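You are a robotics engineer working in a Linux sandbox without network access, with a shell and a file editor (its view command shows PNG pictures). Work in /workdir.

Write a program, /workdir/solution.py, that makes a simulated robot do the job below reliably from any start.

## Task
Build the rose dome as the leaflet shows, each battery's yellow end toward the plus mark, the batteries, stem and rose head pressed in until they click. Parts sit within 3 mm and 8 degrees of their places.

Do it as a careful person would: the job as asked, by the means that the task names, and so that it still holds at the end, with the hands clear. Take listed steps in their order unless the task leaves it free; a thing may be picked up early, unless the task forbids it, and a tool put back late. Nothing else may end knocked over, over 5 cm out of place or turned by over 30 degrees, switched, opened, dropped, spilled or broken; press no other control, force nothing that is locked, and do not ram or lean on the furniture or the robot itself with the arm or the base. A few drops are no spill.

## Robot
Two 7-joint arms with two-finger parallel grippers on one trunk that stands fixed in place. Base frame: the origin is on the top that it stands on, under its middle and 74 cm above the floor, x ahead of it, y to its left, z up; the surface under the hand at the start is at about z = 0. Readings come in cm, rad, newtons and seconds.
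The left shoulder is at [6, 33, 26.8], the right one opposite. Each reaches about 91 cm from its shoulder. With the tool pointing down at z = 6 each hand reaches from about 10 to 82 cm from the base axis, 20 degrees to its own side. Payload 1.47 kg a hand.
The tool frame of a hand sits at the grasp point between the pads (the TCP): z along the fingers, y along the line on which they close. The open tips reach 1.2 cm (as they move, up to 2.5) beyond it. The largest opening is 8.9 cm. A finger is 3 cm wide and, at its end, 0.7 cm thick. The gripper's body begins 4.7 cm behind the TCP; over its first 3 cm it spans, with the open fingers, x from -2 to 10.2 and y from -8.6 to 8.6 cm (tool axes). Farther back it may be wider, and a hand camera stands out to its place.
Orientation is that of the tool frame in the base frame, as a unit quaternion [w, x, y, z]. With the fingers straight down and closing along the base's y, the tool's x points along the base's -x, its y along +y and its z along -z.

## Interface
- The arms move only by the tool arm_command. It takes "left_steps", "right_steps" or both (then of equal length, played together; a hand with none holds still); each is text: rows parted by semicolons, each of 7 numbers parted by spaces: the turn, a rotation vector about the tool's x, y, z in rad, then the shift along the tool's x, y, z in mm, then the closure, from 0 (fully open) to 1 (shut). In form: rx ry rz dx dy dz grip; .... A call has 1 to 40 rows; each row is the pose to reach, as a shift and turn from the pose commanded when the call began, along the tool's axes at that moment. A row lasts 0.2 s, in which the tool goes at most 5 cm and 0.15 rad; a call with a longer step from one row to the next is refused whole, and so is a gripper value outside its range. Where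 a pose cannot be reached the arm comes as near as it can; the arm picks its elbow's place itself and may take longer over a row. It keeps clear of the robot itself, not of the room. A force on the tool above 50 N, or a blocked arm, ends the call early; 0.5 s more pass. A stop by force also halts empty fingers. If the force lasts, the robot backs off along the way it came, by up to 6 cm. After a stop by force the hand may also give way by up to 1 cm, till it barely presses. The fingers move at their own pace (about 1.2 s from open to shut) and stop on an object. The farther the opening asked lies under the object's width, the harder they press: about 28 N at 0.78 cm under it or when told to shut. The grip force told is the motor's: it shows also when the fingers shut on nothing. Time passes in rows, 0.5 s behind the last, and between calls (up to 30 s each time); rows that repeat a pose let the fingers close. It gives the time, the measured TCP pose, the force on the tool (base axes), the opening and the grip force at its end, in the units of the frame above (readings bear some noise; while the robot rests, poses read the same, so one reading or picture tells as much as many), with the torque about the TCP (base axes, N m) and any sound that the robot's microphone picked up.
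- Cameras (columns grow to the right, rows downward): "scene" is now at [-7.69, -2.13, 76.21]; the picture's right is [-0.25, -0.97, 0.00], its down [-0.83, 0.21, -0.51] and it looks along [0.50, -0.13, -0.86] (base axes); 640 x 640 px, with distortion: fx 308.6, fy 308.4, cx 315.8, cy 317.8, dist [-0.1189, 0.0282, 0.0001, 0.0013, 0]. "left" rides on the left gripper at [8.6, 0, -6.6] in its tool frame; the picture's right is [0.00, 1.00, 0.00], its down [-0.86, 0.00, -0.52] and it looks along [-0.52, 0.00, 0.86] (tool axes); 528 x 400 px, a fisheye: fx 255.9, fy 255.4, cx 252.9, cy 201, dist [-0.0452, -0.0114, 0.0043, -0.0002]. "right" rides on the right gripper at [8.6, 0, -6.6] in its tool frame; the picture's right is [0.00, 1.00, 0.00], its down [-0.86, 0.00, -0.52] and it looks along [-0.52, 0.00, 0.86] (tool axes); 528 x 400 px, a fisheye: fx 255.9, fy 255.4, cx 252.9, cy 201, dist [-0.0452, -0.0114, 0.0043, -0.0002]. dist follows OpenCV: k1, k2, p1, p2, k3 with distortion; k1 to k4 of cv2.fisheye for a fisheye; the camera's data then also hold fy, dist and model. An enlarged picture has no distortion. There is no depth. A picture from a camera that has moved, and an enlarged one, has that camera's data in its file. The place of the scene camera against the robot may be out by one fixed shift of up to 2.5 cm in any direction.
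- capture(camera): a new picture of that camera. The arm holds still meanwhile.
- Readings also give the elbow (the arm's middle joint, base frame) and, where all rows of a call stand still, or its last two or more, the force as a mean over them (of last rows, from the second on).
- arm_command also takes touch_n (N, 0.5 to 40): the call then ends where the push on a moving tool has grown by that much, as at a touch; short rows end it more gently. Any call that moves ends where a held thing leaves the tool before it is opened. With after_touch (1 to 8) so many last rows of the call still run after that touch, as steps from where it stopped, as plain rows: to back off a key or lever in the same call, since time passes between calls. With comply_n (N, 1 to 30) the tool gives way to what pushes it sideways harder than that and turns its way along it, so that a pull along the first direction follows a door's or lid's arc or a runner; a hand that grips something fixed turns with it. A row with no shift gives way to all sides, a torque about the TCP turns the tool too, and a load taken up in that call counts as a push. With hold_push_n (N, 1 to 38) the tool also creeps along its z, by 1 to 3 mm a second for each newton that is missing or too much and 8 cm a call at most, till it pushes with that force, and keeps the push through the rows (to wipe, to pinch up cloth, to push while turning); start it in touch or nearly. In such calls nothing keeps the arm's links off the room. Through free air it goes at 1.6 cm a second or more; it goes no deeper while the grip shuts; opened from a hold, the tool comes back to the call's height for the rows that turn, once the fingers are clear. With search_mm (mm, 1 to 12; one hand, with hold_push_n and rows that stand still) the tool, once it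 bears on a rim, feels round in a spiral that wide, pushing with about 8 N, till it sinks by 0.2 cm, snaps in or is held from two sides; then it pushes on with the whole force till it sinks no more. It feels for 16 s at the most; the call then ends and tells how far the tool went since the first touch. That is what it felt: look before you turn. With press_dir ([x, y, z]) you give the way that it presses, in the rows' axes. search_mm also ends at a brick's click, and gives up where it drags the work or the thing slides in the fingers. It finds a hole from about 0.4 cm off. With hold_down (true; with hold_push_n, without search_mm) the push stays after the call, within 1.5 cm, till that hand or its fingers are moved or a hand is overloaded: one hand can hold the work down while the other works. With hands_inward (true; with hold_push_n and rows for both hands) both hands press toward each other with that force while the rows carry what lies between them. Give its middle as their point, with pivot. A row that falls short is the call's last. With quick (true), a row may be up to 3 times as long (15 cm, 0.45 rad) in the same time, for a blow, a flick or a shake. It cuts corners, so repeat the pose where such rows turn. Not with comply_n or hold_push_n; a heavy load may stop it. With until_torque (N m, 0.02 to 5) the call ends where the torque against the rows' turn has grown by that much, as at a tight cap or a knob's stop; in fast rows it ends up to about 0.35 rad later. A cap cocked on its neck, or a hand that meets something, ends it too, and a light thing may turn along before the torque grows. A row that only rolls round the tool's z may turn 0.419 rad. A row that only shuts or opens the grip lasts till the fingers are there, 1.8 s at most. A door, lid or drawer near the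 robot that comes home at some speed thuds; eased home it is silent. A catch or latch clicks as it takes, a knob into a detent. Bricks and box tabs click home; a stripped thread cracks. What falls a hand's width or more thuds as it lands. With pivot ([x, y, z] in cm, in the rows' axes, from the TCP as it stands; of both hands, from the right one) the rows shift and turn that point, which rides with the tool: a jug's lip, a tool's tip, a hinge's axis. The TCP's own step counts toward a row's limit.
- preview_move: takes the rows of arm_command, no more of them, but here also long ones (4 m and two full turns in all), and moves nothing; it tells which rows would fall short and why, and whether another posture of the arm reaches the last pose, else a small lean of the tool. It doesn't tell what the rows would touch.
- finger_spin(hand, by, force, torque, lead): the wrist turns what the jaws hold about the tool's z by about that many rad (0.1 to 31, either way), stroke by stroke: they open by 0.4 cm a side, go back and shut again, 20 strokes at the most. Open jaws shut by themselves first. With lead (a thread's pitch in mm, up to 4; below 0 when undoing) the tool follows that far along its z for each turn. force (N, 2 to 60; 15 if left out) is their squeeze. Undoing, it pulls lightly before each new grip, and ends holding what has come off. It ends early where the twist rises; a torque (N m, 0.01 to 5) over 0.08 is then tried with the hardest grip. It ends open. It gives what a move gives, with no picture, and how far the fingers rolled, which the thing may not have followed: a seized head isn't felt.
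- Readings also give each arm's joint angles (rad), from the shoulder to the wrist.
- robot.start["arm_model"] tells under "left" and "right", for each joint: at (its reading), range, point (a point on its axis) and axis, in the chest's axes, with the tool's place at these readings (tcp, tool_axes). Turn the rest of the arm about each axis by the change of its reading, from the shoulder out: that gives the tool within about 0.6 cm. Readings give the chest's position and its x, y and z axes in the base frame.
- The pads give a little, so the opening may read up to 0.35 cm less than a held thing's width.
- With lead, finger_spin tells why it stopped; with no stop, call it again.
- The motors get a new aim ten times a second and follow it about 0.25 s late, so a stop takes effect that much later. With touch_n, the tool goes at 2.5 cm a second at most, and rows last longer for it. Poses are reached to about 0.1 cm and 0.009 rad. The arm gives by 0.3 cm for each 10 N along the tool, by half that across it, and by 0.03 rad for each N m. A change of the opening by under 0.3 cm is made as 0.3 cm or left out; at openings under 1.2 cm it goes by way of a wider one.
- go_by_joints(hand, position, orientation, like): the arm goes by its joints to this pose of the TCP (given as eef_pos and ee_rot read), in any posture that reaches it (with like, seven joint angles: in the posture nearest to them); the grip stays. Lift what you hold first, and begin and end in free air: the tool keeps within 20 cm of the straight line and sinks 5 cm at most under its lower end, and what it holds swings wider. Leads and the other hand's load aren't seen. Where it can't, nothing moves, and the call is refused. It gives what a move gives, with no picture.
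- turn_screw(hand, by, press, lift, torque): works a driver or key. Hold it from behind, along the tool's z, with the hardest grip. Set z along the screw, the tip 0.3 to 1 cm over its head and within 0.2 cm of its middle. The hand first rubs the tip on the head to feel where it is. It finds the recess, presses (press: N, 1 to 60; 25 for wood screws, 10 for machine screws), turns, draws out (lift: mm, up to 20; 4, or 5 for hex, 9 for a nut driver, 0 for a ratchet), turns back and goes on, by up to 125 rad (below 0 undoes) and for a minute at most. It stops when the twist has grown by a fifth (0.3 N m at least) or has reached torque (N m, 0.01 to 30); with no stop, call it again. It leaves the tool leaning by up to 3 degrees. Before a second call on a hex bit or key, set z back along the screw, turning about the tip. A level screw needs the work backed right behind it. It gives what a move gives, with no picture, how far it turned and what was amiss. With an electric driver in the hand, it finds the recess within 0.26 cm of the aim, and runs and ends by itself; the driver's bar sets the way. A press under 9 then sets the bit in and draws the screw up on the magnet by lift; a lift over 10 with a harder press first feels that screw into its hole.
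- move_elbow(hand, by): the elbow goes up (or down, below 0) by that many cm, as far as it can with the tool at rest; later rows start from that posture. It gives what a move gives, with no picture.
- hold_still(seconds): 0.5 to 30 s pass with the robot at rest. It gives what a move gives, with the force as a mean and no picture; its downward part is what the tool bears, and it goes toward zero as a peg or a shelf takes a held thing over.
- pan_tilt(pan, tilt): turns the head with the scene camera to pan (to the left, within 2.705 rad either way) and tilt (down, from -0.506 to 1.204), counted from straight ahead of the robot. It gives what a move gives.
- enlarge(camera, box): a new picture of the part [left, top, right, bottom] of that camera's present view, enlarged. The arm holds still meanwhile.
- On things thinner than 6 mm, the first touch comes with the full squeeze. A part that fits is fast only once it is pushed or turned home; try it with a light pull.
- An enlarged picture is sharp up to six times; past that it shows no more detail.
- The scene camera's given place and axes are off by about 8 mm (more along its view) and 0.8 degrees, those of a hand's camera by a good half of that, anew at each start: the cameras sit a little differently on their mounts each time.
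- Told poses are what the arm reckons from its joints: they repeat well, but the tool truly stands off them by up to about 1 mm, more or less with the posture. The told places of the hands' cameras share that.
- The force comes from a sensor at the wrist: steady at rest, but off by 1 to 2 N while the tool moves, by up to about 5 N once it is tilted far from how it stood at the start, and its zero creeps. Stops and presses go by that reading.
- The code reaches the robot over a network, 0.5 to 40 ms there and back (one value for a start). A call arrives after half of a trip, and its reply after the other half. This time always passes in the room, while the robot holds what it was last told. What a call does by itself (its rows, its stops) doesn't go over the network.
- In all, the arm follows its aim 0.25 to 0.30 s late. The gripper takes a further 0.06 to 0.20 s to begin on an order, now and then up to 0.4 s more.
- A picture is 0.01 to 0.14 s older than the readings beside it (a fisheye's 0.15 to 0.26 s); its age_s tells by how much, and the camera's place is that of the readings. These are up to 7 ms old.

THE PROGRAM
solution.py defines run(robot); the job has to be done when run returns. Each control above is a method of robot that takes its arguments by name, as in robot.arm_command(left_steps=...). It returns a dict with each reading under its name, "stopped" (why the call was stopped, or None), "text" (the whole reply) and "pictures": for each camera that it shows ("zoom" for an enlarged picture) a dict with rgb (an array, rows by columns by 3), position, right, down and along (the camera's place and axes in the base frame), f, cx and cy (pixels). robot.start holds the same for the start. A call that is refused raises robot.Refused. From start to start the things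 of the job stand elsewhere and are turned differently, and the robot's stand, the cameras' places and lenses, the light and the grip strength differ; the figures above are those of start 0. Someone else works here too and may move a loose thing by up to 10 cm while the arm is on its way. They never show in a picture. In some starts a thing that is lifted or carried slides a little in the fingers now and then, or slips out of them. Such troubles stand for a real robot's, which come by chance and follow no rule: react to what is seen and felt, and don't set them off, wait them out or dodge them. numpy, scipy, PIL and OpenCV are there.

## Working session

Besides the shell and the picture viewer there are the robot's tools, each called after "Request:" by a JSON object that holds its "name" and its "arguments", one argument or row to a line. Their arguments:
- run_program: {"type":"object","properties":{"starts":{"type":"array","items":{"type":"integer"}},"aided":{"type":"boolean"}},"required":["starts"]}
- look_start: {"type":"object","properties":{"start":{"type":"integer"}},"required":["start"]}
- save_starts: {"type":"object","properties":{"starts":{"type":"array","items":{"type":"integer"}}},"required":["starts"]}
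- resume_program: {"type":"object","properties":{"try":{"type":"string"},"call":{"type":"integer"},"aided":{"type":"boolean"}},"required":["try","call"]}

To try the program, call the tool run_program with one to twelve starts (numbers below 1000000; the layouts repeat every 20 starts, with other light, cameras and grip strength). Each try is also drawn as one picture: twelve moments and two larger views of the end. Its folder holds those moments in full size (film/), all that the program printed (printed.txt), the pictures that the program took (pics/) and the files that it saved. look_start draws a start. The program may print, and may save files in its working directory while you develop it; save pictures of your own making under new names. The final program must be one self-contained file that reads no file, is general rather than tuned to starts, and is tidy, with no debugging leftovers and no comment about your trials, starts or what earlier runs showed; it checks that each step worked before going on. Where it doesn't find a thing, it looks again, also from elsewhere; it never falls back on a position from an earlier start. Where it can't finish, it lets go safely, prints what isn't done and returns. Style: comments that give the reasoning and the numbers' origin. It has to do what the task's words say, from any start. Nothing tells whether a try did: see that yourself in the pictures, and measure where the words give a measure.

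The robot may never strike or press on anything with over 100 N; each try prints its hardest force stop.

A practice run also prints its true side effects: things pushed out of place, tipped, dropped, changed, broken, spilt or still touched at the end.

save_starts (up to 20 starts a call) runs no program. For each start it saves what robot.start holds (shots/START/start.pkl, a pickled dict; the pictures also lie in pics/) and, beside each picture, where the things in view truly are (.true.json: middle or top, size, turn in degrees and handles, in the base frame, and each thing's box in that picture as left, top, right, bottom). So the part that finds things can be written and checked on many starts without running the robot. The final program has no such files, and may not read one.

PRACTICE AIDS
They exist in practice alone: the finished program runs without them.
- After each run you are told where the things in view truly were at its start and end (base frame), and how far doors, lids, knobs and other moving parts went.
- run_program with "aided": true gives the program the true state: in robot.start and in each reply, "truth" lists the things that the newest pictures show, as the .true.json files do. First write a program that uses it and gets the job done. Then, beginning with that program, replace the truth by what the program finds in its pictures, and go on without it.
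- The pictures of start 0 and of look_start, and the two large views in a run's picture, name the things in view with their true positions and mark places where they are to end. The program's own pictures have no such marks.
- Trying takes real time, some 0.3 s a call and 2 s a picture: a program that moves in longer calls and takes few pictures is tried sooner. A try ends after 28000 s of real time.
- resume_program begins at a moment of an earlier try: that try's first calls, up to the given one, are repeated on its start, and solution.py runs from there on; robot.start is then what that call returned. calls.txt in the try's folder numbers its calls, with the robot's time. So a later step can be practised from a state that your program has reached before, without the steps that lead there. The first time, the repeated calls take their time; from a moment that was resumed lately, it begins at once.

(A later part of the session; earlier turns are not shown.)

```bash
cd /workdir; cat dev/a_geom.py dev/b_arm.py
```

```text
from copy import copy
from functools import cached_property, partial
from itertools import product

import cv2
import numpy as np
from scipy import ndimage
from scipy.optimize import least_squares
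from scipy.sparse.csgraph import dijkstra
from scipy.spatial.transform import Rotation

# ---------------------------------------------------------------- geometry

X, Y, UP = np.eye(3)
TURN = 2 * np.pi


class Trouble(Exception):
    """A step did not work out; the text says what was seen or felt."""


class Lost(Trouble):
    """A thing is not where it should be, and has to be looked for."""

    def __init__(self, thing, how="is gone from where it was"):
        super().__init__(f"the {thing.name} {how}")
        self.thing = thing


def unit(v):
    v = np.asarray(v, float)
    return v / (np.linalg.norm(v, axis=-1, keepdims=True) + 1e-12)


def length(v):
    return np.linalg.norm(v, axis=-1)


def rot(vector):
    return Rotation.from_rotvec(vector).as_matrix()


def rotvec(matrix):
    return Rotation.from_matrix(matrix).as_rotvec()


def heading(angle):
    return np.stack([np.cos(angle), np.sin(angle), np.zeros_like(angle)], -1)


def bearing(v):
    return float(np.arctan2(v[1], v[0]))


def wrap(angle, period=TURN):
    return (angle + period / 2) % period - period / 2


def at_height(p, z):
    return np.array([p[0], p[1], z], float)


def between(a, b):
    """The shortest rotation that takes direction a to direction b."""
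    a, b = unit(a), unit(b)
    axis = np.cross(a, b)
    if length(axis) < 1e-9:
        axis = np.cross(a, X if abs(a[0]) < 0.9 else Y) * 1e-9
    return rot(unit(axis * 1e6) * np.arctan2(length(axis), a @ b))


def axes_from(z, y):
    """Right-handed axes with the given z, and y as near the given y as can be."""
    z = unit(z)
    y = unit(y - z * (z @ y))
    return np.column_stack([np.cross(y, z), y, z])


def pointing_down(camera_side, lean=0.0):
    """Tool axes: fingers down, the camera on the side with this bearing.

    With lean > 0 the hand leans toward the camera, which then looks more level.
    """
    return axes_from(-UP, np.cross(-UP, heading(camera_side))) @ rot(-lean * Y)


class Pose:
    """A place (cm) and axes (columns); a * b chains them, a(points) maps points."""

    def __init__(self, p=(0, 0, 0), R=np.eye(3)):
        self.p, self.R = np.array(p, float), np.array(R, float)

    def __mul__(self, other):
        return Pose(self(other.p), self.R @ other.R)

    def __call__(self, points):
        return np.asarray(points, float) @ self.R.T + self.p

    def inverse(self):
        return Pose(-self.R.T @ self.p, self.R.T)

    def shifted(self, by):
        return Pose(self.p + by, self.R)

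    def turned(self, by, about):
        """Turned by this rotation vector about a point."""
        return Pose(about, rot(by)) * self.shifted(-about)

    def toward(self, other, share):
        return Pose(self.p + share * (other.p - self.p),
                    self.R @ rot(share * rotvec(self.R.T @ other.R)))

    @property
    def axis(self):
        return self.R[:, 2]

    @property
    def yaw(self):
        return bearing((between(self.axis, UP) @ self.R)[:, 0])

    @property
    def tilt(self):
        return float(np.arccos(np.clip(self.R[2, 2], -1, 1)))


def upright(p, yaw=0.0):
    return Pose(p, rot(yaw * UP))


# ---------------------------------------------------------------- the room

def cylinder(middle, radius, top, foot=-5.0):
    """Distance from points to an upright cylinder."""
    def distance(points):
        out = np.hypot(points[..., 0] - middle[0], points[..., 1] - middle[1]) - radius
        over = np.maximum(points[..., 2] - top, foot - points[..., 2])
        return np.where((out > 0) & (over > 0), np.hypot(out, over), np.maximum(out, over))
    return distance


def block(pose, half):
    """Distance from points to a box with these half sizes about pose."""
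    back = pose.inverse()

    def distance(points):
        out = np.abs(back(points)) - half
        return length(np.maximum(out, 0)) + np.minimum(out.max(-1), 0)
    return distance


def balls(spheres):
    """Distance from points to a set of spheres (rows of x, y, z, radius)."""
    low, high = (spheres[:, :3] - spheres[:, 3:]).min(0), (spheres[:, :3] + spheres[:, 3:]).max(0)

    def distance(points):
        far = np.maximum(low - points, points - high).max(-1)   # enough for points well away
        near = points[far < 12]
        square = (near ** 2).sum(1)[:, None] + (spheres[:, :3] ** 2).sum(1) - 2 * near @ spheres[:, :3].T
        far[far < 12] = (np.sqrt(np.maximum(square, 0)) - spheres[:, 3]).min(1)
        return far
    return distance


# ---------------------------------------------------------------- the arms

FULL_GAP = 8.88      # opening at closure 0; it falls linearly to 0 at closure 1
FINGER_HALF = 1.4    # half a fingertip's width; 2 cm higher up it is 1.5


def tip_reach(gap):
    """How far the tips stand beyond the TCP: they swing on 5.5 cm links, 1.2 open, 2.5 at most."""
    return np.sqrt(5.5 ** 2 - (gap / 2 - 0.9) ** 2) - 3.0


def finger_spheres(gap):
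    """Spheres (tool frame) that fill both fingers: 0.7 cm thick at the end, 1.3 cm higher up."""
    tip = tip_reach(gap)
    one = [(x, gap / 2 + 0.35, tip - 0.35, 0.35) for x in (-1.2, -0.4, 0.4, 1.2)]
    one += [(x, gap / 2 + 0.65, tip - back, 0.7) for x in (-0.9, 0.9) for back in (1.6, 2.6, 3.6)]
    one = np.array(one)
    return np.vstack([one, one * [1, -1, 1, 1]])


def body_spheres(gap):
    """Spheres (tool frame) round the knuckles, the gripper's body and the camera on its strut."""
    tip = tip_reach(gap)
    side = np.array([(0, gap / 2 + 1.6, tip - 5.0, 1.7), (0, 0.33 * gap + 4.5, tip - 7.7, 1.7),
                     (0, 3.0, -7.0, 2.8), (0, 2.0, -11.5, 3.9)])
    middle = [(0, 0, -7.0, 2.8), (0, 0, -16.5, 5.0), (9.3, 0, -7.7, 2.5), (6.0, 0, -10.5, 1.5),
              (-4.3, 0, -10.2, 2.8)]
    return np.vstack([side, side * [1, -1, 1, 1], middle])


class Chain:
    """One arm's kinematics, for many postures at once, from the robot's own arm model."""

    def __init__(self, model, chest):
        self.at = np.array(model["at"])
        self.low, self.high = np.array(model["range"]).T
        self.points = chest(model["point"])
        self.axes = unit(np.array(model["axis"]) @ chest.R.T)
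        self.tool = chest * Pose(model["tcp"], Rotation.from_matrix(
            np.array(model["tool_axes"]).T).as_matrix())
        self.cross = np.array([np.cross(np.eye(3), a) for a in self.axes])
        self.shoulder = self.points[0]

    def forward(self, q):
        """TCP places, tool axes, and each joint's point and axis, for postures q (n, 7)."""
        n = len(q)
        R, t = np.tile(np.eye(3), (n, 1, 1)), np.zeros((n, 3))
        points, axes = np.empty((n, 7, 3)), np.empty((n, 7, 3))
        sin, cos = np.sin(q - self.at), np.cos(q - self.at)
        for j, K in enumerate(self.cross):
            points[:, j], axes[:, j] = R @ self.points[j] + t, R @ self.axes[j]
            R = R @ (np.eye(3) + sin[:, j, None, None] * K + (1 - cos[:, j, None, None]) * (K @ K))
            t = points[:, j] - R @ self.points[j]
        return R @ self.tool.p + t, R @ self.tool.R, points, axes

    def pose(self, q):
        p, R = self.forward(q[None])[:2]
        return Pose(p[0], R[0])

    def solve(self, p, R, q, rounds=25):
        """Damped least squares from postures q to poses (p, R); gives postures and which arrived."""
        q = q.copy()
        for i in range(rounds + 1):
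            tcp, tool, points, axes = self.forward(q)
            # 20 cm per rad weighs turns like shifts at about a hand's length.
            error = np.hstack([(p - tcp) / 20, rotvec(R @ tool.transpose(0, 2, 1))])
            if i == rounds:
                return q, length(error) < 0.01
            J = np.concatenate([np.cross(axes, tcp[:, None] - points) / 20, axes], 2)
            gain = np.linalg.solve(J.transpose(0, 2, 1) @ J + 0.003 * np.eye(6), error[..., None])
            step = (J @ gain)[..., 0]
            step *= np.minimum(1, 0.5 / (np.abs(step).max(1, keepdims=True) + 1e-9))
            q = np.clip(q + step, self.low + 0.12, self.high - 0.12)

    def seeds(self, p):
        """Elbow-up postures that face p, with a spread of elbow swings and wrist turns."""
        face = np.sign(self.axes[0, 2]) * bearing(p - self.shoulder)
        return np.array([[face - 0.6 * swing, 0.0, swing, 1.3, wrist, 1.2, roll]
                         for swing, wrist in ((0, 0), (0.9, 0), (-0.9, 0), (0, 1.5), (0, -1.5))
                         for roll in (-1.6, 1.6)])

    def link_spheres(self, points, axes):
        """Spheres (n, k, 4) round the upper arm (the first four), the forearm and the wrist."""
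        shoulder, bend, elbow, wrist, flange = (points[:, j] for j in (1, 2, 3, 4, 6))
        along = axes[:, 4] * np.sign(((wrist - elbow) * axes[:, 4]).sum(1, keepdims=True))
        rows = [(shoulder + (bend - shoulder) * s, 7.0) for s in (0.25, 0.5, 0.75)] + [(elbow, 8.0)]
        rows += [(wrist - along * back, 6.0) for back in (30, 22, 15, 8, 0)]
        rows += [((wrist + flange) / 2, 6.0), (flange, 4.5)]
        return np.stack([np.column_stack([c, np.full(len(c), r)]) for c, r in rows], 1)


def placed(p, R, spheres):
    """Spheres given in a frame, for n poses (p, R) of that frame: (n, k, 4)."""
    centres = spheres[:, :3] @ R.transpose(0, 2, 1) + p[:, None]
    return np.concatenate([centres, np.broadcast_to(spheres[:, 3:], (*centres.shape[:2], 1))], 2)


def room_left(spheres, obstacles):
    """The least free room (n,) between each set of spheres (n, k, 4) and the obstacles."""
    least = np.full(len(spheres), 50.0)
    for distance in obstacles:
        least = np.minimum(least, (distance(spheres[..., :3]) - spheres[..., 3]).min(1))
    return least


class Hand:
    """One arm with its gripper and camera: plans moves clear of the room and carries them out."""

    def __init__(self, cell, name):
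        self.cell, self.robot, self.name = cell, cell.robot, name
        start = cell.robot.start
        chest = Pose(start["chest position"], np.array(start["chest axes"]).T)
        self.chain = Chain(start["arm_model"][name], chest)
        self.aim = self.pose          # the commanded pose, from which rows count
        self.closure = 0.0
        self.part = None              # what it holds,
        self.held = None              # and that part's pose in the tool frame
        self.mount = Pose()           # the camera's true pose in its told frame
        self.lens = View(start["pictures"][name])
        self.camera = self.pose.inverse() * self.lens.told   # as told, in the tool frame

    def reading(self, what):
        return self.cell.last[f"{self.name}_{what}"]

    @property
    def pose(self):
        w, x, y, z = self.reading("ee_rot")
        return Pose(self.reading("eef_pos"), Rotation.from_quat([x, y, z, w]).as_matrix())

    @property
    def q(self):
        return np.array(self.reading("joint angles"))

    @property
    def gap(self):
        return self.reading("finger_gap")

    @property
    def force(self):
        return np.array(self.reading("wrist_force"))

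    def grips(self, part):
        """Whether the fingers press on something of this part's width."""
        return part.widths[0] < self.gap < part.widths[1] and self.reading("finger_force") > 0.7

    @property
    def other(self):
        return next(hand for hand in self.cell.hands if hand is not self)

    @property
    def load(self):
        """Spheres round what is held, in the tool frame."""
        return self.part.spheres(self.held) if self.part else np.zeros((0, 4))

    # ---- planning

    def spheres(self):
        """Spheres round the arm from the shoulder out, with the margin that the robot keeps between arms."""
        p, R, points, axes = self.chain.forward(self.q[None])
        tool = np.vstack([body_spheres(self.gap), finger_spheres(self.gap)[::3], self.load])
        arm = np.vstack([[*self.chain.shoulder, 7.5], self.chain.link_spheres(points, axes)[0]])
        return np.vstack([arm + [0, 0, 0, 6.0], placed(p, R, tool)[0] + [0, 0, 0, 1.0]])

    def room(self, q, gap, ignore=(), other=True, fingers=True):
        """Free room in cm round the arm, and what it holds, in each of the postures q."""
        p, R, points, axes = self.chain.forward(q)
        links = self.chain.link_spheres(points, axes)
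        tool = placed(p, R, np.vstack([body_spheres(gap)] + [finger_spheres(gap), self.load] * fingers))
        around = self.cell.obstacles(ignore) + [self.other.column(), balls(self.other.spheres()[:None if other else 1])]
        far = np.concatenate([links[:, 5:], tool], 1)
        to_upper_arm = length(far[:, 2:, None, :3] - links[:, None, :3, :3]) - far[:, 2:, None, 3] - 6.5
        return np.minimum.reduce([room_left(links[:, :5], around), to_upper_arm.min((1, 2)),
                                  room_left(far, around + [self.column()])])

    def column(self):
        """The arm's own foot and shoulder: 6.5 cm in radius, 7 cm higher than the joint."""
        return cylinder(self.chain.shoulder, 6.5, self.chain.shoulder[2] + 7)

    def postures(self, ways, gap, touched=None, other=True, need=0.8):
        """For each way (a list of poses gone through in straight lines): cost and first posture.

        The cost is infinite where no posture follows the way with the needed room to spare.
        It prefers room, joints far from their ends, a plain elbow and a short trip.
        touched: the way ends with the fingers at these things, which then don't count.
        """
        chain = self.chain
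        seeds = [np.vstack([chain.seeds(way[0].p), self.q]) for way in ways]
        q, owner = np.vstack(seeds), np.repeat(np.arange(len(ways)), len(seeds[0]))
        room, edge, first = np.full(len(q), 50.0), np.full(len(q), 9.0), q
        for k in range(len(ways[0])):
            p, R = np.array([way[k].p for way in ways]), np.array([way[k].R for way in ways])
            before = q
            q, ok = chain.solve(p[owner], R[owner], q, 10 if k else 25)
            if k:
                ok &= np.abs(q - before).max(1) < 1.0
            else:
                first = q
            q, first, owner, room, edge = q[ok], first[ok], owner[ok], room[ok], edge[ok]
            if not len(q):
                break
            at_work = touched is not None and k == len(ways[0]) - 1
            # Steps in between count too: a thing as thin as the stem fits between two poses.
            for share in (1,) if at_work or not k else (1 / 3, 2 / 3, 1):
                room = np.minimum(room, self.room(before[ok] + share * (q - before[ok]), gap,
                                                  touched if at_work else (), other, not at_work))
            edge = np.minimum(edge, np.minimum(q - chain.low, chain.high - q).min(1))
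        cost = (0.6 * np.maximum(0, 4 - room) + 5 * np.maximum(0, 0.45 - edge)
                + 0.5 * np.abs(first[:, 2]) + 0.3 * np.abs(first[:, 4])
                + 1.5 * np.maximum(0, 0.5 - np.abs(first[:, 5]))
                + 0.15 * length((first - self.q) * [1, 1, 1, 1, 1, 1, 0.6]))
        cost[room < need] = np.inf
        costs, best = np.full(len(ways), np.inf), np.zeros((len(ways), 7))
        for i in np.argsort(-cost):
            costs[owner[i]], best[owner[i]] = cost[i], first[i]
        return costs, best

    def route(self, goal):
        """Postures to pass on the way to the posture goal, joined by straight joint moves."""
        start, chain = self.q, self.chain
        ends = self.room(np.array([start, goal]), self.gap)
        # A heavy part hangs from its knob: tilted, it would turn in the fingers.
        plumb = self.held.axis if self.part and self.part.heavy else None

        def free(a, b):
            q = np.linspace(a, b, int(np.abs(b - a).max() / 0.04) + 2)
            p, R = chain.forward(q)[:2]
            # 2.5 cm of room on the way; near an end that has less, as much as it has.
            need = np.minimum.reduce([np.full(len(q), 2.5)] + [
                room - 0.3 + 4 * np.abs(q - end).max(1) for room, end in zip(ends, (start, goal))])
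            level = plumb is None or (R[:, 2] @ plumb).min() > np.cos(0.2)
            return level and bool((self.room(q, self.gap) >= need).all())

        if free(start, goal):
            return [goal]
        # Stations: each end raised, and postures in between raised and drawn in at random.
        random = np.random.default_rng(0)
        lifts = np.array([6.0, 14.0, 24.0])
        share = np.concatenate([np.zeros(3), np.ones(3), random.uniform(0, 1, 70)])
        q = start + share[:, None] * (goal - start)
        q[6:] += random.normal(0, 0.35, (70, 7)) * [1, 0.3, 0.5, 0.3, 0.3, 0.3, 1]
        p, R = chain.forward(q)[:2]
        p[:, 2] += np.concatenate([lifts, lifts, random.uniform(0, 28, 70)])
        if plumb is not None:
            R = np.array([between(r @ plumb, UP) @ r for r in R])
        q, ok = chain.solve(p, R, q)
        q = q[ok & (self.room(q, self.gap) > 2.5)]
        nodes = np.vstack([start, goal, q])
        span = length((nodes[:, None] - nodes) * [1.5, 1.5, 1, 1, 0.6, 0.6, 0.4]) + 0.3
        checked = set()
        for _ in range(400):   # shortest path first; an edge is only checked when it is used
            reach, before = dijkstra(span, indices=1, return_predecessors=True)
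            if not np.isfinite(reach[0]):
                break
            path = [0]
            while path[-1] != 1:
                path.append(before[path[-1]])
            for a, b in zip(path, path[1:]):
                if (a, b) not in checked and not free(nodes[a], nodes[b]):
                    span[a, b] = span[b, a] = np.inf
                    break
                checked.add((a, b))
            else:
                return list(nodes[path[1:]])
        return None

    # ---- moving

    def travel(self, pose, posture):
        """Go by joints through free air to pose, in this posture. False if no way is found."""
        route = self.route(posture)
        if route is None:
            return False
        legs = []
        for a, b in zip([self.q] + route, route):
            # Legs that stay near their chord leave the robot no reason to pick its own detour.
            for n in range(1, 9):
                p = self.chain.forward(np.linspace(a, b, 2 * n + 1))[0]
                if (length(p[1::2] - (p[:-1:2] + p[2::2]) / 2).max() < 8
                        and (np.minimum(p[:-1:2, 2], p[2::2, 2]) - p[1::2, 2]).max() < 2.5):
                    break
            legs += list(np.linspace(a, b, n + 1)[1:])
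        for q in legs:
            if not self.leg(pose if q is legs[-1] else self.chain.pose(q), q):
                return False
        return True

    def leg(self, pose, posture):
        x, y, z, w = Rotation.from_matrix(pose.R).as_quat()
        try:
            self.cell.note(self.robot.go_by_joints(
                hand=self.name, position=[float(v) for v in pose.p],
                orientation=[float(v) for v in (w, x, y, z)], like=[float(v) for v in posture]))
        except self.robot.Refused:
            log("refused", self.name, self.pose.p, pose.p, self.q, posture)   #D
            # The tool can still be led along the same way in rows, unless the wrist has to flip.
            if np.abs(posture - self.q)[[2, 4]].max() > 1.5:
                return False
            way = [self.chain.pose(q) for q in np.linspace(self.q, posture, 13)[1:-1]]
            return self.follow(way + [pose], step=4.0) is None
        arrived = not self.cell.last["stopped"] and length(self.pose.p - pose.p) < 0.6
        if not arrived: log("TRAVEL STOPPED", self.name, self.cell.last["stopped"], self.pose.p, pose.p)   #D
        self.aim = pose if arrived else self.pose
        return arrived

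    def go(self, ways, extra=0.0, **how):
        """Travel to the start of the best of these ways; gives its number, or None."""
        costs, postures = self.postures(ways, self.gap, **how)
        costs = costs + extra
        for i in np.argsort(costs)[:4]:
            if np.isfinite(costs[i]) and self.travel(ways[i][0], postures[i]):
                return i
        return None

    def send(self, poses, **options):
        """One call with these poses as its rows; gives why it stopped early, or None."""
        steps = [self.aim.inverse() * pose for pose in poses]
        rows = [" ".join(f"{v:.4f}" for v in (*rotvec(s.R), *(10 * s.p), self.closure)) for s in steps]
        self.cell.note(self.robot.arm_command(**{f"{self.name}_steps": ";".join(rows)}, **options))
        stopped = self.cell.last["stopped"]
        if stopped and "as much as was asked" not in stopped: log("STOP", self.pose.p, poses[-1].p, self.q, self.room(self.q[None], self.gap), stopped)   #D
        # After a stop or a push, the robot counts from where the tool is.
        self.aim = self.pose if stopped or "hold_push_n" in options else poses[-1]
        return stopped

    def follow(self, way, step=2.5, **options):
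        """Move through these poses, at most step cm a row; gives why it stopped early, or None."""
        poses = []
        for a, b in zip([self.aim] + way, way):
            turn = length(rotvec(a.R.T @ b.R))
            n = int(np.ceil(max(length(b.p - a.p) / step, turn / 0.12, 1)))
            poses += [a.toward(b, i / n) for i in range(1, n + 1)]
        for i in range(0, len(poses), 40):
            stopped = self.send(poses[i:i + 40], **options)
            if stopped:
                return stopped
            if length(self.pose.p - self.aim.p) > 0.6:
                log("SHORT", self.pose.p, self.aim.p, self.q, self.room(self.q[None], self.gap), self.force, [l for l in self.cell.last["text"].split("\n") if not l.startswith(("left_","right_","chest","head"))])   #D
                self.aim = self.pose   # the robot has given up the pose that it could not reach
                return "the pose is out of reach"
        return None

    def glide(self, *way, **options):
        """Move through free air, where nothing should stop the hand."""
        stopped = self.follow(list(way), **options)
        if stopped:
            raise Trouble(f"the {self.name} hand was stopped on its way: {stopped}")

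    def align(self, point, target):
        """Bring a point of the tool frame right over target: left to itself, the arm lands up to 1 mm aside."""
        for _ in range(3):
            miss = (target - self.pose(point)) * [1, 1, 0]
            log("  miss", miss)   #D
            if length(miss) < 0.035:
                break
            self.glide(self.aim.shifted(miss))

    def set_gap(self, gap):
        self.closure = float(np.clip(1 - gap / FULL_GAP, 0, 1))
        self.send([self.aim])

    # ---- looking

    def screen(self):
        """What hides things from the camera: the fingers at their opening, and the load."""
        return self.gap, np.zeros((0, 4)) if self.part and self.part.clear else self.load

    def shot(self, points, margin):
        """An enlarged picture of these points and what lies within margin cm of them."""
        # A picture is up to 0.26 s older than its readings, so the arm has to have come to rest.
        self.cell.note(self.robot.hold_still(seconds=0.5))
        tool, points = self.pose, np.atleast_2d(points)
        camera = tool * self.camera * self.mount
        pixels = self.lens.pixels(points, camera)
        rims = self.lens.focal[0] * np.arctan(margin / length(points - camera.p))[:, None]
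        low, high = (pixels - rims).min(0), (pixels + rims).max(0)
        # Six times is the most that an enlargement gains.
        half = np.clip((high - low).max() / 2, self.lens.size[0] / 12, self.lens.size[1] / 2)
        middle = np.clip((low + high) / 2, half, self.lens.size - half)
        box = [int(v) for v in (*(middle - half), *(middle + half))]
        picture = self.robot.enlarge(camera=self.name, box=box)["pictures"]["zoom"]
        return View(picture, self.mount, tool, *self.screen())

    def vantage(self, tool, points):
        """The pose tool, moved to or from its camera's side till the most of the points show."""
        view = copy(self.lens)
        view.gap, view.load = self.screen()

        def merit(pose):
            view.tool, view.camera = pose, pose * self.camera
            return view.shows(points).mean() - 0.012 * length(pose.p - tool.p)
        side = heading(bearing(tool.R[:, 0]))
        return max((tool.shifted(by * side) for by in np.arange(-12, 12.1, 2)), key=merit)
```

```bash
cd /workdir; cat dev/e_things.py
```

```text
# ---------------------------------------------------------------- the things on the table

ABOVE = 100 * UP
FIXED = 0.002   # as a spread: this turn is not to be fitted


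def by_hue(rows):
    """The same rows, deaf to brightness: shadows and black things then count for nothing."""
    cues = rows[:, 9:]
    tinted = np.ptp(cues, axis=1, keepdims=True) > 0
    return np.hstack([rows[:, :9], np.where(tinted, 1.5 * (cues - cues.mean(1, keepdims=True)), cues)])


def widened(rows, by):
    """The same rows, scanned with a longer step from inside to outside."""
    return rows * ([1] * 6 + [by] * 3 + [1] * 3)


def beads(radius, z, size, count, turn=0.0):
    """So many spheres of this size on a level circle."""
    middles = radius * heading(turn + np.arange(count) * TURN / count) + z * UP
    return np.column_stack([middles, np.full(count, size)])


def pole(heights, size):
    return np.array([(0, 0, z, size) for z in heights], float)


class Thing:
    """Something that is found from above and that the arms keep clear of."""

    middle = np.zeros(3)   # the point by which it is found, in its own frame
    raised = 0.0           # how high its foot is expected

    def __init__(self, name, outline, solid, turns, core, sure, plan=None, pitch=0.25):
        self.name, self.outline = name, outline
        self.solid = np.vstack(solid)   # spheres that fill it
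        self.top = (self.solid[:, 2] + self.solid[:, 3]).max()
        self.turns = turns              # how often it looks the same in a full turn; 0: round
        self.core = core                # radius of the patch of table that it has to itself
        self.sure = sure                # scan score from which it counts as seen
        self.plan = outline(ABOVE) if plan is None else plan   # what the scan looks for
        self.pitch = pitch              # the scan's cell
        self.pose = None                # unknown till it is seen, and while it is held
        self.seat = None                # its pose in the base's frame, once it is built in
        self.last_place = 30 * X        # where to begin looking for it
        self.misses = []                # places where a close look did not find it

    @property
    def place(self):
        return self.pose(self.middle)

    def yaws(self):
        """Steps that move its outer edge by under three scan cells."""
        if not self.turns:
            return np.zeros(1)
        span = TURN / self.turns
        return np.linspace(0, span, int(span * length(self.plan[:, :2]).max() / (2.6 * self.pitch)) + 2)[:-1]

    def from_scan(self, pose, view):
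        """Its pose, given where the scan found its plan; of like turns the one it had before."""
        if self.pose is None or self.turns == 1:
            return pose
        turn = wrap(pose.yaw - self.pose.yaw, TURN / self.turns) if self.turns else 0.0
        return upright(pose.p, self.pose.yaw + turn)

    def gauge(self, views, guess):
        """Its exact pose from close views, with the share of its outline that was seen there."""
        turns = np.linspace(-0.35, 0.35, 9) if self.turns else [0.0]
        return locate(views, self.outline, [guess * Pose(R=rot(turn * UP)) for turn in turns], 1.6,
                      [0.3, 0.3, 0.5, FIXED, FIXED, 0.1 if self.turns else FIXED])

    def spheres(self, pose):
        return placed(pose.p[None], pose.R[None], self.solid)[0]

    def extent(self, pose):
        """Points all over what is measured of it, by which a picture is framed."""
        return pose(all_round(self.outline))

    def obstacles(self):
        return [balls(self.spheres(self.pose))]


class Board(Thing):
    """A wooden plate; parts may lie on it."""

    def __init__(self, name, half, pegs, turns, sure, pitch):
        super().__init__(name, slab_outline(*half), pegs, turns, 0, sure, pitch=pitch)
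        self.half = np.array(half)

    def from_scan(self, pose, view):
        """Fingers pass close by its edges and pegs, so the scan's coarse steps are not good enough."""
        pose = super().from_scan(pose, view)
        exact, score = fit([view], self.outline, pose, [0.4, 0.4, FIXED, FIXED, FIXED, 0.04], 0.8)
        return exact if score > 0.3 else pose

    def obstacles(self):
        return super().obstacles() + [block(self.pose, self.half)]


class Base(Thing):
    def __init__(self):
        cradles = [(x, y, 2.8, 1.0) for x in (-1.9, 0, 1.9) for y in (CRADLE_Y, -CRADLE_Y)]
        super().__init__("base", base_outline, [cradles, pole([3.0, 3.9, 4.8, 5.7], 0.72)], 1, 7.0, 0.72,
                         base_outline(ABOVE)[::2], 0.33)
        # What the scan sees of it when the cover hides its marks, and when the dome is on as well.
        covered = np.vstack([rim(PLINTH_TOP, PLINTH_R, PAPER, n=48), by_hue(rim(DECK + 1.5, 5.2, GREEN))])
        knob = np.vstack([rim(PLINTH_TOP + FLANGE, 1.7, YELLOW, n=16), rim(PLINTH_TOP + KNOB_TOP, 1.0, YELLOW, n=8)])
        self.covered, self.domed = (Thing("base", None, self.solid, 0, 7.0, sure, plan, 0.33)
                                    for sure, plan in ((0.6, covered), (0.3, np.vstack([covered, knob]))))

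    def from_scan(self, pose, view):
        """The parts are lined up with its marks, so the scan's steps of 10 degrees are not good enough."""
        exact, score = fit([view], base_outline, pose, [0.4, 0.4, FIXED, FIXED, FIXED, 0.15], 0.6)
        return exact if score > 0.3 else pose

    def obstacles(self):
        return super().obstacles() + [cylinder(self.pose.p, PLINTH_R, PLINTH_TOP), cylinder(self.pose.p, 5.3, DECK)]


class Leaflet(Thing):
    def __init__(self):
        super().__init__("leaflet", leaflet_outline, [pole([0], 0)], 1, 0, 0.45,
                         widened(leaflet_outline(ABOVE), 1.5), 0.5)

    def yaws(self):
        return np.radians(np.arange(-30, 31, 2.0))   # it stands facing the robot

    def obstacles(self):
        back, face = self.pose.inverse(), unit([-LEAFLET_TOP, 0, LEAFLET_BACK])

        def distance(points):
            p = back(points)
            return np.maximum.reduce([p @ face, np.abs(p[..., 1]) - 21, p[..., 2] - LEAFLET_TOP, p[..., 0] - 19.3])
        return [distance]


# ---------------------------------------------------------------- the parts and their grips

ROUND = np.arange(16) * TURN / 16
LEANS = (0.0, 0.22, -0.22, 0.42, -0.42, 0.6, -0.6)


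def grips(sides, leans, low, contact, width, across=0.0, ahead=0.0):
    """Grips from above, as (tool pose in the part's frame, cost), the camera toward each of sides.

    The fingers' lowest corner is at height low, and at height contact the pads' middle is on
    the part's axis, but for across (along the tool's y) and ahead (the axis toward the camera).
    """
    made = []
    for lean in leans:
        slope, rise = np.tan(abs(lean)) + 1e-9, contact - low
        covered = min(rise / slope, 2 * FINGER_HALF / np.cos(lean) - rise * slope)
        way = 1 if lean >= 0 else -1
        for side in sides:
            R = pointing_down(side, lean)
            corner = low * UP + (way * (covered - rise * slope) / 2 - ahead) * heading(side)
            made.append((Pose(corner + R @ [-way * FINGER_HALF, across, -tip_reach(width)], R),
                         3 * abs(lean) + 8 * lean ** 2))
    return made


def along_leaves(count, leans, low, contact, width, across):
    """One pad on a leaf's tip, the other against the two leaves opposite."""
    leaves = np.arange(count) * TURN / count
    return [grip for way in (1, -1)
            for grip in grips(leaves + way * np.pi / 2, leans, low, contact, width, way * across)]


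class Part(Thing):
    """A thing that is built in: how it is gripped and where it goes."""

    click = False    # it has to be pressed home
    heavy = False    # it has to hang straight
    clear = False    # the camera sees through it
    green = False    # it is hard to tell from the green build behind it
    squeeze = 0.0    # the opening that is asked for to hold it
    pushes = 3, 6, 9  # the forces with which it is helped along its guide
    slack = 0.4      # it is down when it bears within so much of its height
    play = 0.6       # seen farther from the axis, it is not on its guide

    def fitting(self, grips, widths, wide, height, lead, **traits):
        self.grips = grips
        self.widths = widths       # least and greatest opening while it is held
        self.wide = wide           # the opening with which the fingers come to it
        self.loose = wide          # and that with which they leave it
        self.height = height       # of its foot in the finished dome
        self.lead = lead           # how far above that it meets what guides it
        self.held_outline = self.outline
        self.tries = np.zeros(len(grips))   # how often each grip has come to nothing
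        vars(self).update(traits)
        return self

    def seats(self):
        """Its poses in the finished dome, in the base's frame; the leaflet lines all up with x."""
        count = self.turns or len(ROUND)
        return [upright(self.height * UP, k * TURN / count) for k in range(count)]

    def gauge_built(self, views, due):
        """Its pose in the build. Green on green, any edge counts; clutter alone then scores under 0.3."""
        if self.clear:
            return locate(views, dome_foot_outline, [due], 0.9, [0.3, 0.3, FIXED, FIXED, FIXED, FIXED])
        if self.green:
            pose, score = fit(views, lambda eye: self.outline(eye) * ([1] * 9 + [0] * 3), due,
                              [0.15, 0.15, 0.2, FIXED, FIXED, 0.08 if self.turns else FIXED])
            if score > 0.42:
                return pose, score
        return self.gauge(views, due)

    def gauge_held(self, view, guess):
        """Its pose in the fingers. One view tells depth and tilt poorly, so these are trusted unless it has slid."""
        outline, frame = self.held_outline, view.tool.R

        def explained(found):
            return found[1] * len(in_picture(view, found[0], outline)[0])
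        tight = np.array([0.3, 0.15, 0.04, 0.02, 0.05, 0.1 if self.turns else FIXED])
        stayed = fit([view], outline, guess, tight, frame=frame)
        pinch = guess(guess.inverse()(view.tool(1.5 * UP)) * UP)
        turns = product(np.linspace(-0.2, 0.2, 5), (-0.15, 0, 0.15), (-0.12, 0, 0.12) if self.turns else (0,))
        starts = sorted((search(view, outline, [guess.turned(frame @ turn, pinch)], 1.3, view.tool.axis)
                         for turn in turns), key=lambda found: -found[1])
        loose = np.maximum(tight, [0, 0, 0.15, 0.08, 0.08, 0])
        slid = max((fit([view], outline, start, loose, frame=frame) for start, _ in starts[:5]), key=explained)
        # The looser fit always finds a few more edges; a slide has to explain clearly more.
        pose, score = slid if explained(slid) > 1.15 * explained(stayed) else stayed
        if length(pose.p - guess.p) > 0.25:
            return fit([view], outline, pose, np.maximum(tight, [0, 0, 0.5, 0, 0.12, 0]), frame=frame)
        return pose, score


class Battery(Part):
    def __init__(self):
        solid = [(x, 0, CELL_R, CELL_R) for x in np.linspace(-1.8, 1.8, 5)]
        super().__init__("battery", battery_outline, solid, 1, 1.0, 0.75, by_hue(battery_outline(ABOVE)))
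        # The fingers have to fit between the cradle's lugs, 3.4 cm apart and 1.1 cm above its foot.
        # It first bears on the clips, 0.65 cm above its place.
        self.fitting(grips([0, np.pi], LEANS, 0.25, 1.1, 1.4), (1.1, 1.7), 2.7, CRADLE_Z + 0.05, 1.5,
                     click=True, slack=0.9, loose=2.2)

    def seats(self):
        """In either cradle, rolled by 0.2 rad: leaning so, the inner finger misses the post."""
        middle = Pose(CELL_R * UP)
        return [Pose([0, side * CRADLE_Y, self.height]) * middle * Pose(R=rot(-0.2 * side * X)) * middle.inverse()
                for side in (1, -1)]


class Rose(Part):
    """It lies on its side, x upward. The pads take its bloom from above; the tool leans to stand it up."""

    middle = BLOOM_Z * UP

    def __init__(self):
        solid = [pole([BLOOM_Z], BLOOM_R), pole([0.6], 0.85), pole([1.8], 1.1)]
        super().__init__("rose head", socket_outline, solid, 0, 2.0, 0.85, by_hue(rim(BLOOM_R, 2.3, RED)), 0.4)
        made = []
        for lean in np.radians([35, 45, 55, 65, 75, 85]):
            for side in (0.0, 0.2, -0.2):
                R = pointing_down(side, lean)
                # The tips reach 1.3 cm past the bloom's middle.
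                made.append((Pose(self.middle + R[:, 2] * (1.3 - tip_reach(5.0)), R), 2 * abs(lean - 0.9) + 5 * abs(side)))
        self.fitting(made, (4.0, 5.9), 7.0, 11.6, 0.9, click=True, green=True, play=1.6)

    def lying(self, foot, bloom):
        axis = unit(bloom - foot)
        return Pose(foot, axes_from(axis, np.cross(axis, UP) + 1e-6 * Y))

    def bloom(self, views, guess):
        """The middle of the red ball near guess, or None."""
        points = []
        for view in views:
            red = view.shades[..., 0] - view.shades[..., 1:].max(-1) > 0.55
            pixels = np.argwhere(ndimage.binary_opening(red))[:, ::-1].astype(np.int32)
            pixels = pixels[length(pixels - view.pixels(guess)) < 3.6 * view.scale(guess)]
            if len(pixels) < 6 * view.scale(guess) ** 2:   # its outline holds about 15 square cm
                return None
            hull = cv2.moments(cv2.convexHull(pixels))
            points.append(view.camera.p + view.rays(np.array([hull["m10"], hull["m01"]]) / hull["m00"]))
        return crossing([view.camera.p for view in views], points, guess)

    def pointing(self, views, bloom):
        """Its pose with the socket in the greenest of all directions round the bloom."""
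        k = np.arange(1500) + 0.5   # a golden-angle spiral spreads directions evenly
        rise = 1 - 2 * k / len(k)
        ways = heading(2.39996 * k) * np.sqrt(1 - rise ** 2)[:, None] + UP * rise[:, None]
        ways = ways[ways[:, 2] > -0.42]   # lower, the socket would be in the table
        score = 0
        for view in views:
            green = view.shades[..., 1] - view.shades[..., 0]
            green = cv2.GaussianBlur(np.clip(green - np.median(green), 0, 0.3), (0, 0), 0.35 * view.scale(bloom))
            score = score + sample(green, view.pixels(bloom + 3.6 * ways)[:, None])[:, 0]
        return self.lying(bloom + BLOOM_Z * ways[score.argmax()], bloom)

    def from_scan(self, pose, view):
        return self.pointing([view], pose.p + BLOOM_R * UP)

    def gauge(self, views, guess):
        bloom = self.bloom(views, guess(self.middle))
        if bloom is None:
            return guess, 0.0
        if guess.tilt < 0.3:   # upright, it hides its socket
            return guess.shifted(bloom - guess(self.middle)), 1.0
        pose, score = fit(views, socket_outline, self.pointing(views, bloom), [0.3, 0.3, 0.3, 0.1, 0.1, 0.1], 0.4)
        return self.lying(pose.p, bloom), score

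    gauge_built = gauge

    def extent(self, pose):
        return pose(np.vstack([np.zeros(3), self.middle + BLOOM_R * np.vstack([np.eye(3), -np.eye(3)])]))

    def gauge_held(self, view, guess):
        """Squeezed, the bloom stays where it is but may turn, so the socket is looked for all round."""
        found, _ = search(view, socket_outline, [guess], 1.3, view.camera.axis)
        pose, score = fit([view], socket_outline, found, [0.3, 0.3, 0.3, 0.1, 0.1, 0.1])
        return Pose(pose.p, between(guess.axis, guess(self.middle) - pose.p) @ guess.R), score


def leaf_part(name, outline, count, height, leaf, sure, pitch, plan):
    solid = [pole([0.6, height - 0.6], 0.65)] + [beads(r, z, size, count) for r, z, size in leaf]
    return Part(name, outline, solid, count, 0.7, sure, plan, pitch)


def make_parts():
    """The parts in the leaflet's order."""
    solid = [beads(3.9, 1.3, 1.35, 16), beads(2.0, 1.4, 1.3, 6), pole([2.8], 1.25)]
    cover = Part("moss cover", cover_outline, solid, 0, 5.0, 0.65,
                 by_hue(np.vstack([rim(1.5, 5.2, GREEN), rim(4, 1.2, -YELLOW, n=12)])), 0.4)
    cover.fitting(grips(ROUND, LEANS, 2.95, 3.6, 2.3), (1.9, 2.7), 3.8, DECK, 1.75)

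    ring = Part("light ring", ring_outline, [beads(1.7, 0.55, 0.58, 12)], 8, 2.0, 0.73, ring_outline(ABOVE)[:56], 0.2)
    ring.fitting(grips(ROUND, LEANS, 0.2, 0.7, 4.3), (3.8, 4.9), 5.8, 5.2, 1.2)

    shaft = np.vstack([rim(z, STEM_R, GREEN, n=8) for z in (3, 4, 5, 6, 7, 7.5)] + [rim(2, HUB_R, GREEN, n=16)])
    stem = Part("stem", stem_outline, [pole(np.arange(0.3, 7.5, 0.59), 0.33), pole([1.8], 0.68)], 0, 0.7, 0.5, shaft, 0.2)
    # It stands in a socket of the peg board. The tips take it just over its collar, and push on that.
    stem.fitting(grips(ROUND, LEANS[:3], 2.1, 3.6, 0.6, ahead=0.7), (0.3, 0.9), 2.4, 4.8, 1.6,
                 click=True, green=True, raised=1.2, held_outline=stem_foot_outline)

    pair = leaf_part("leaf pair", pair_outline, 2, 1.8, [(1.5, 1.1, 0.8), (2.5, 1.3, 1.2), (3.8, 1.5, 0.8)],
                     0.7, 0.25, pair_outline(ABOVE)[:-48])
    pair.fitting(grips([0, np.pi], LEANS, 0.3, 1.2, 2.0), (1.1, 2.8), 3.9, 6.8, 5.7, green=True)

    trio = leaf_part("leaf trio", trio_outline, 3, 1.8, [(1.4, 1.2, 0.6), (2.3, 1.2, 0.8)],
                     0.72, 0.25, trio_outline(ABOVE)[:-48])
    trio.fitting(along_leaves(3, LEANS, 0.3, 1.3, 4.8, 0.78), (3.4, 5.3), 6.2, 8.6, 3.9, green=True)

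    star = leaf_part("sepal star", star_outline, 5, 1.2, [(1.4, 1.0, 0.45)], 0.5, 0.2,
                     np.vstack([star_outline(ABOVE)[:-48], widened(by_hue(rim(1.1, 1.55, GREEN, n=20)), 3.5)]))
    star.fitting(along_leaves(5, LEANS, 0.2, 1.05, 3.45, 0.17), (2.7, 3.9), 4.8, 10.4, 2.1, green=True)

    # The thin gold band is scanned as two steps, each with its inner sample on the band.
    band = [rim(0.2, DOME_R - 0.1 + 0.27 * way, way * (YELLOW + DARK), n=24) for way in (1, -1)]
    dome = Part("dome", knob_outline, [beads(5.1, 1.0, 1.0, 16), pole([6.1, 9, 11.6], 6.1), pole([18, 19.7], 1.2)], 0, 5.8,
                0.36, np.vstack(band + [rim(FLANGE, 1.66, YELLOW, n=32), rim(20.5, KNOB_R, YELLOW, n=16)]))
    dome.fitting(grips(ROUND, LEANS[:5], 18.5, 19.7, 2.1), (1.7, 2.5), 4.0, PLINTH_TOP, 3.6, heavy=True, clear=True,
                 pushes=(3, 3, 3), slack=0.7, play=0.9, held_outline=band_outline)

    loops = [beads(r, z, size, 2) for r, z, size in ((2.2, 0.8, 0.6), (3.7, 1.0, 1.0), (3.9, 1.9, 0.9))]
    tails = [beads(r, 0.4, size, 2, np.radians(-48)) for r, size in ((2.4, 0.5), (3.9, 0.8))]
    bow = Part("bow", bow_outline, [pole([0.6], 1.4), *loops, *tails], 2, 1.5, 0.62, by_hue(bow_outline(ABOVE)))
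    # Its ring is soft: an opening of 2.7 cm holds it with 2 to 3 N. Even so it rubs on the knob
    # till it is let go, and then slides down the rest of the way.
    bow.fitting(grips([-0.47, np.pi - 0.47], LEANS, 0.2, 0.8, 2.8), (2.5, 3.1), 4.3, PLINTH_TOP + FLANGE, 2.8,
                squeeze=2.7, pushes=(3, 3, 3), slack=1.8)
    return [Battery(), Battery(), cover, ring, stem, pair, trio, star, Rose(), dome, bow]


def make_boards():
    """The peg board, with the stem's socket at (-8.5, 4), and the small battery rest."""
    pegs = [(0, 4, 1.7, 0.3), (8.5, 4, 1.7, 0.3), (-5.5, -4.5, 1.7, 0.3), (5.5, -4.5, 1.7, 0.3), (-8.5, 4, 1.9, 0.9)]
    return [Board("peg board", (12, 8, 1.0), pegs, 2, 0.55, 0.5), Board("rest", (4, 4, 0.8), [pole([0], 0)], 4, 0.58, 0.33)]
```

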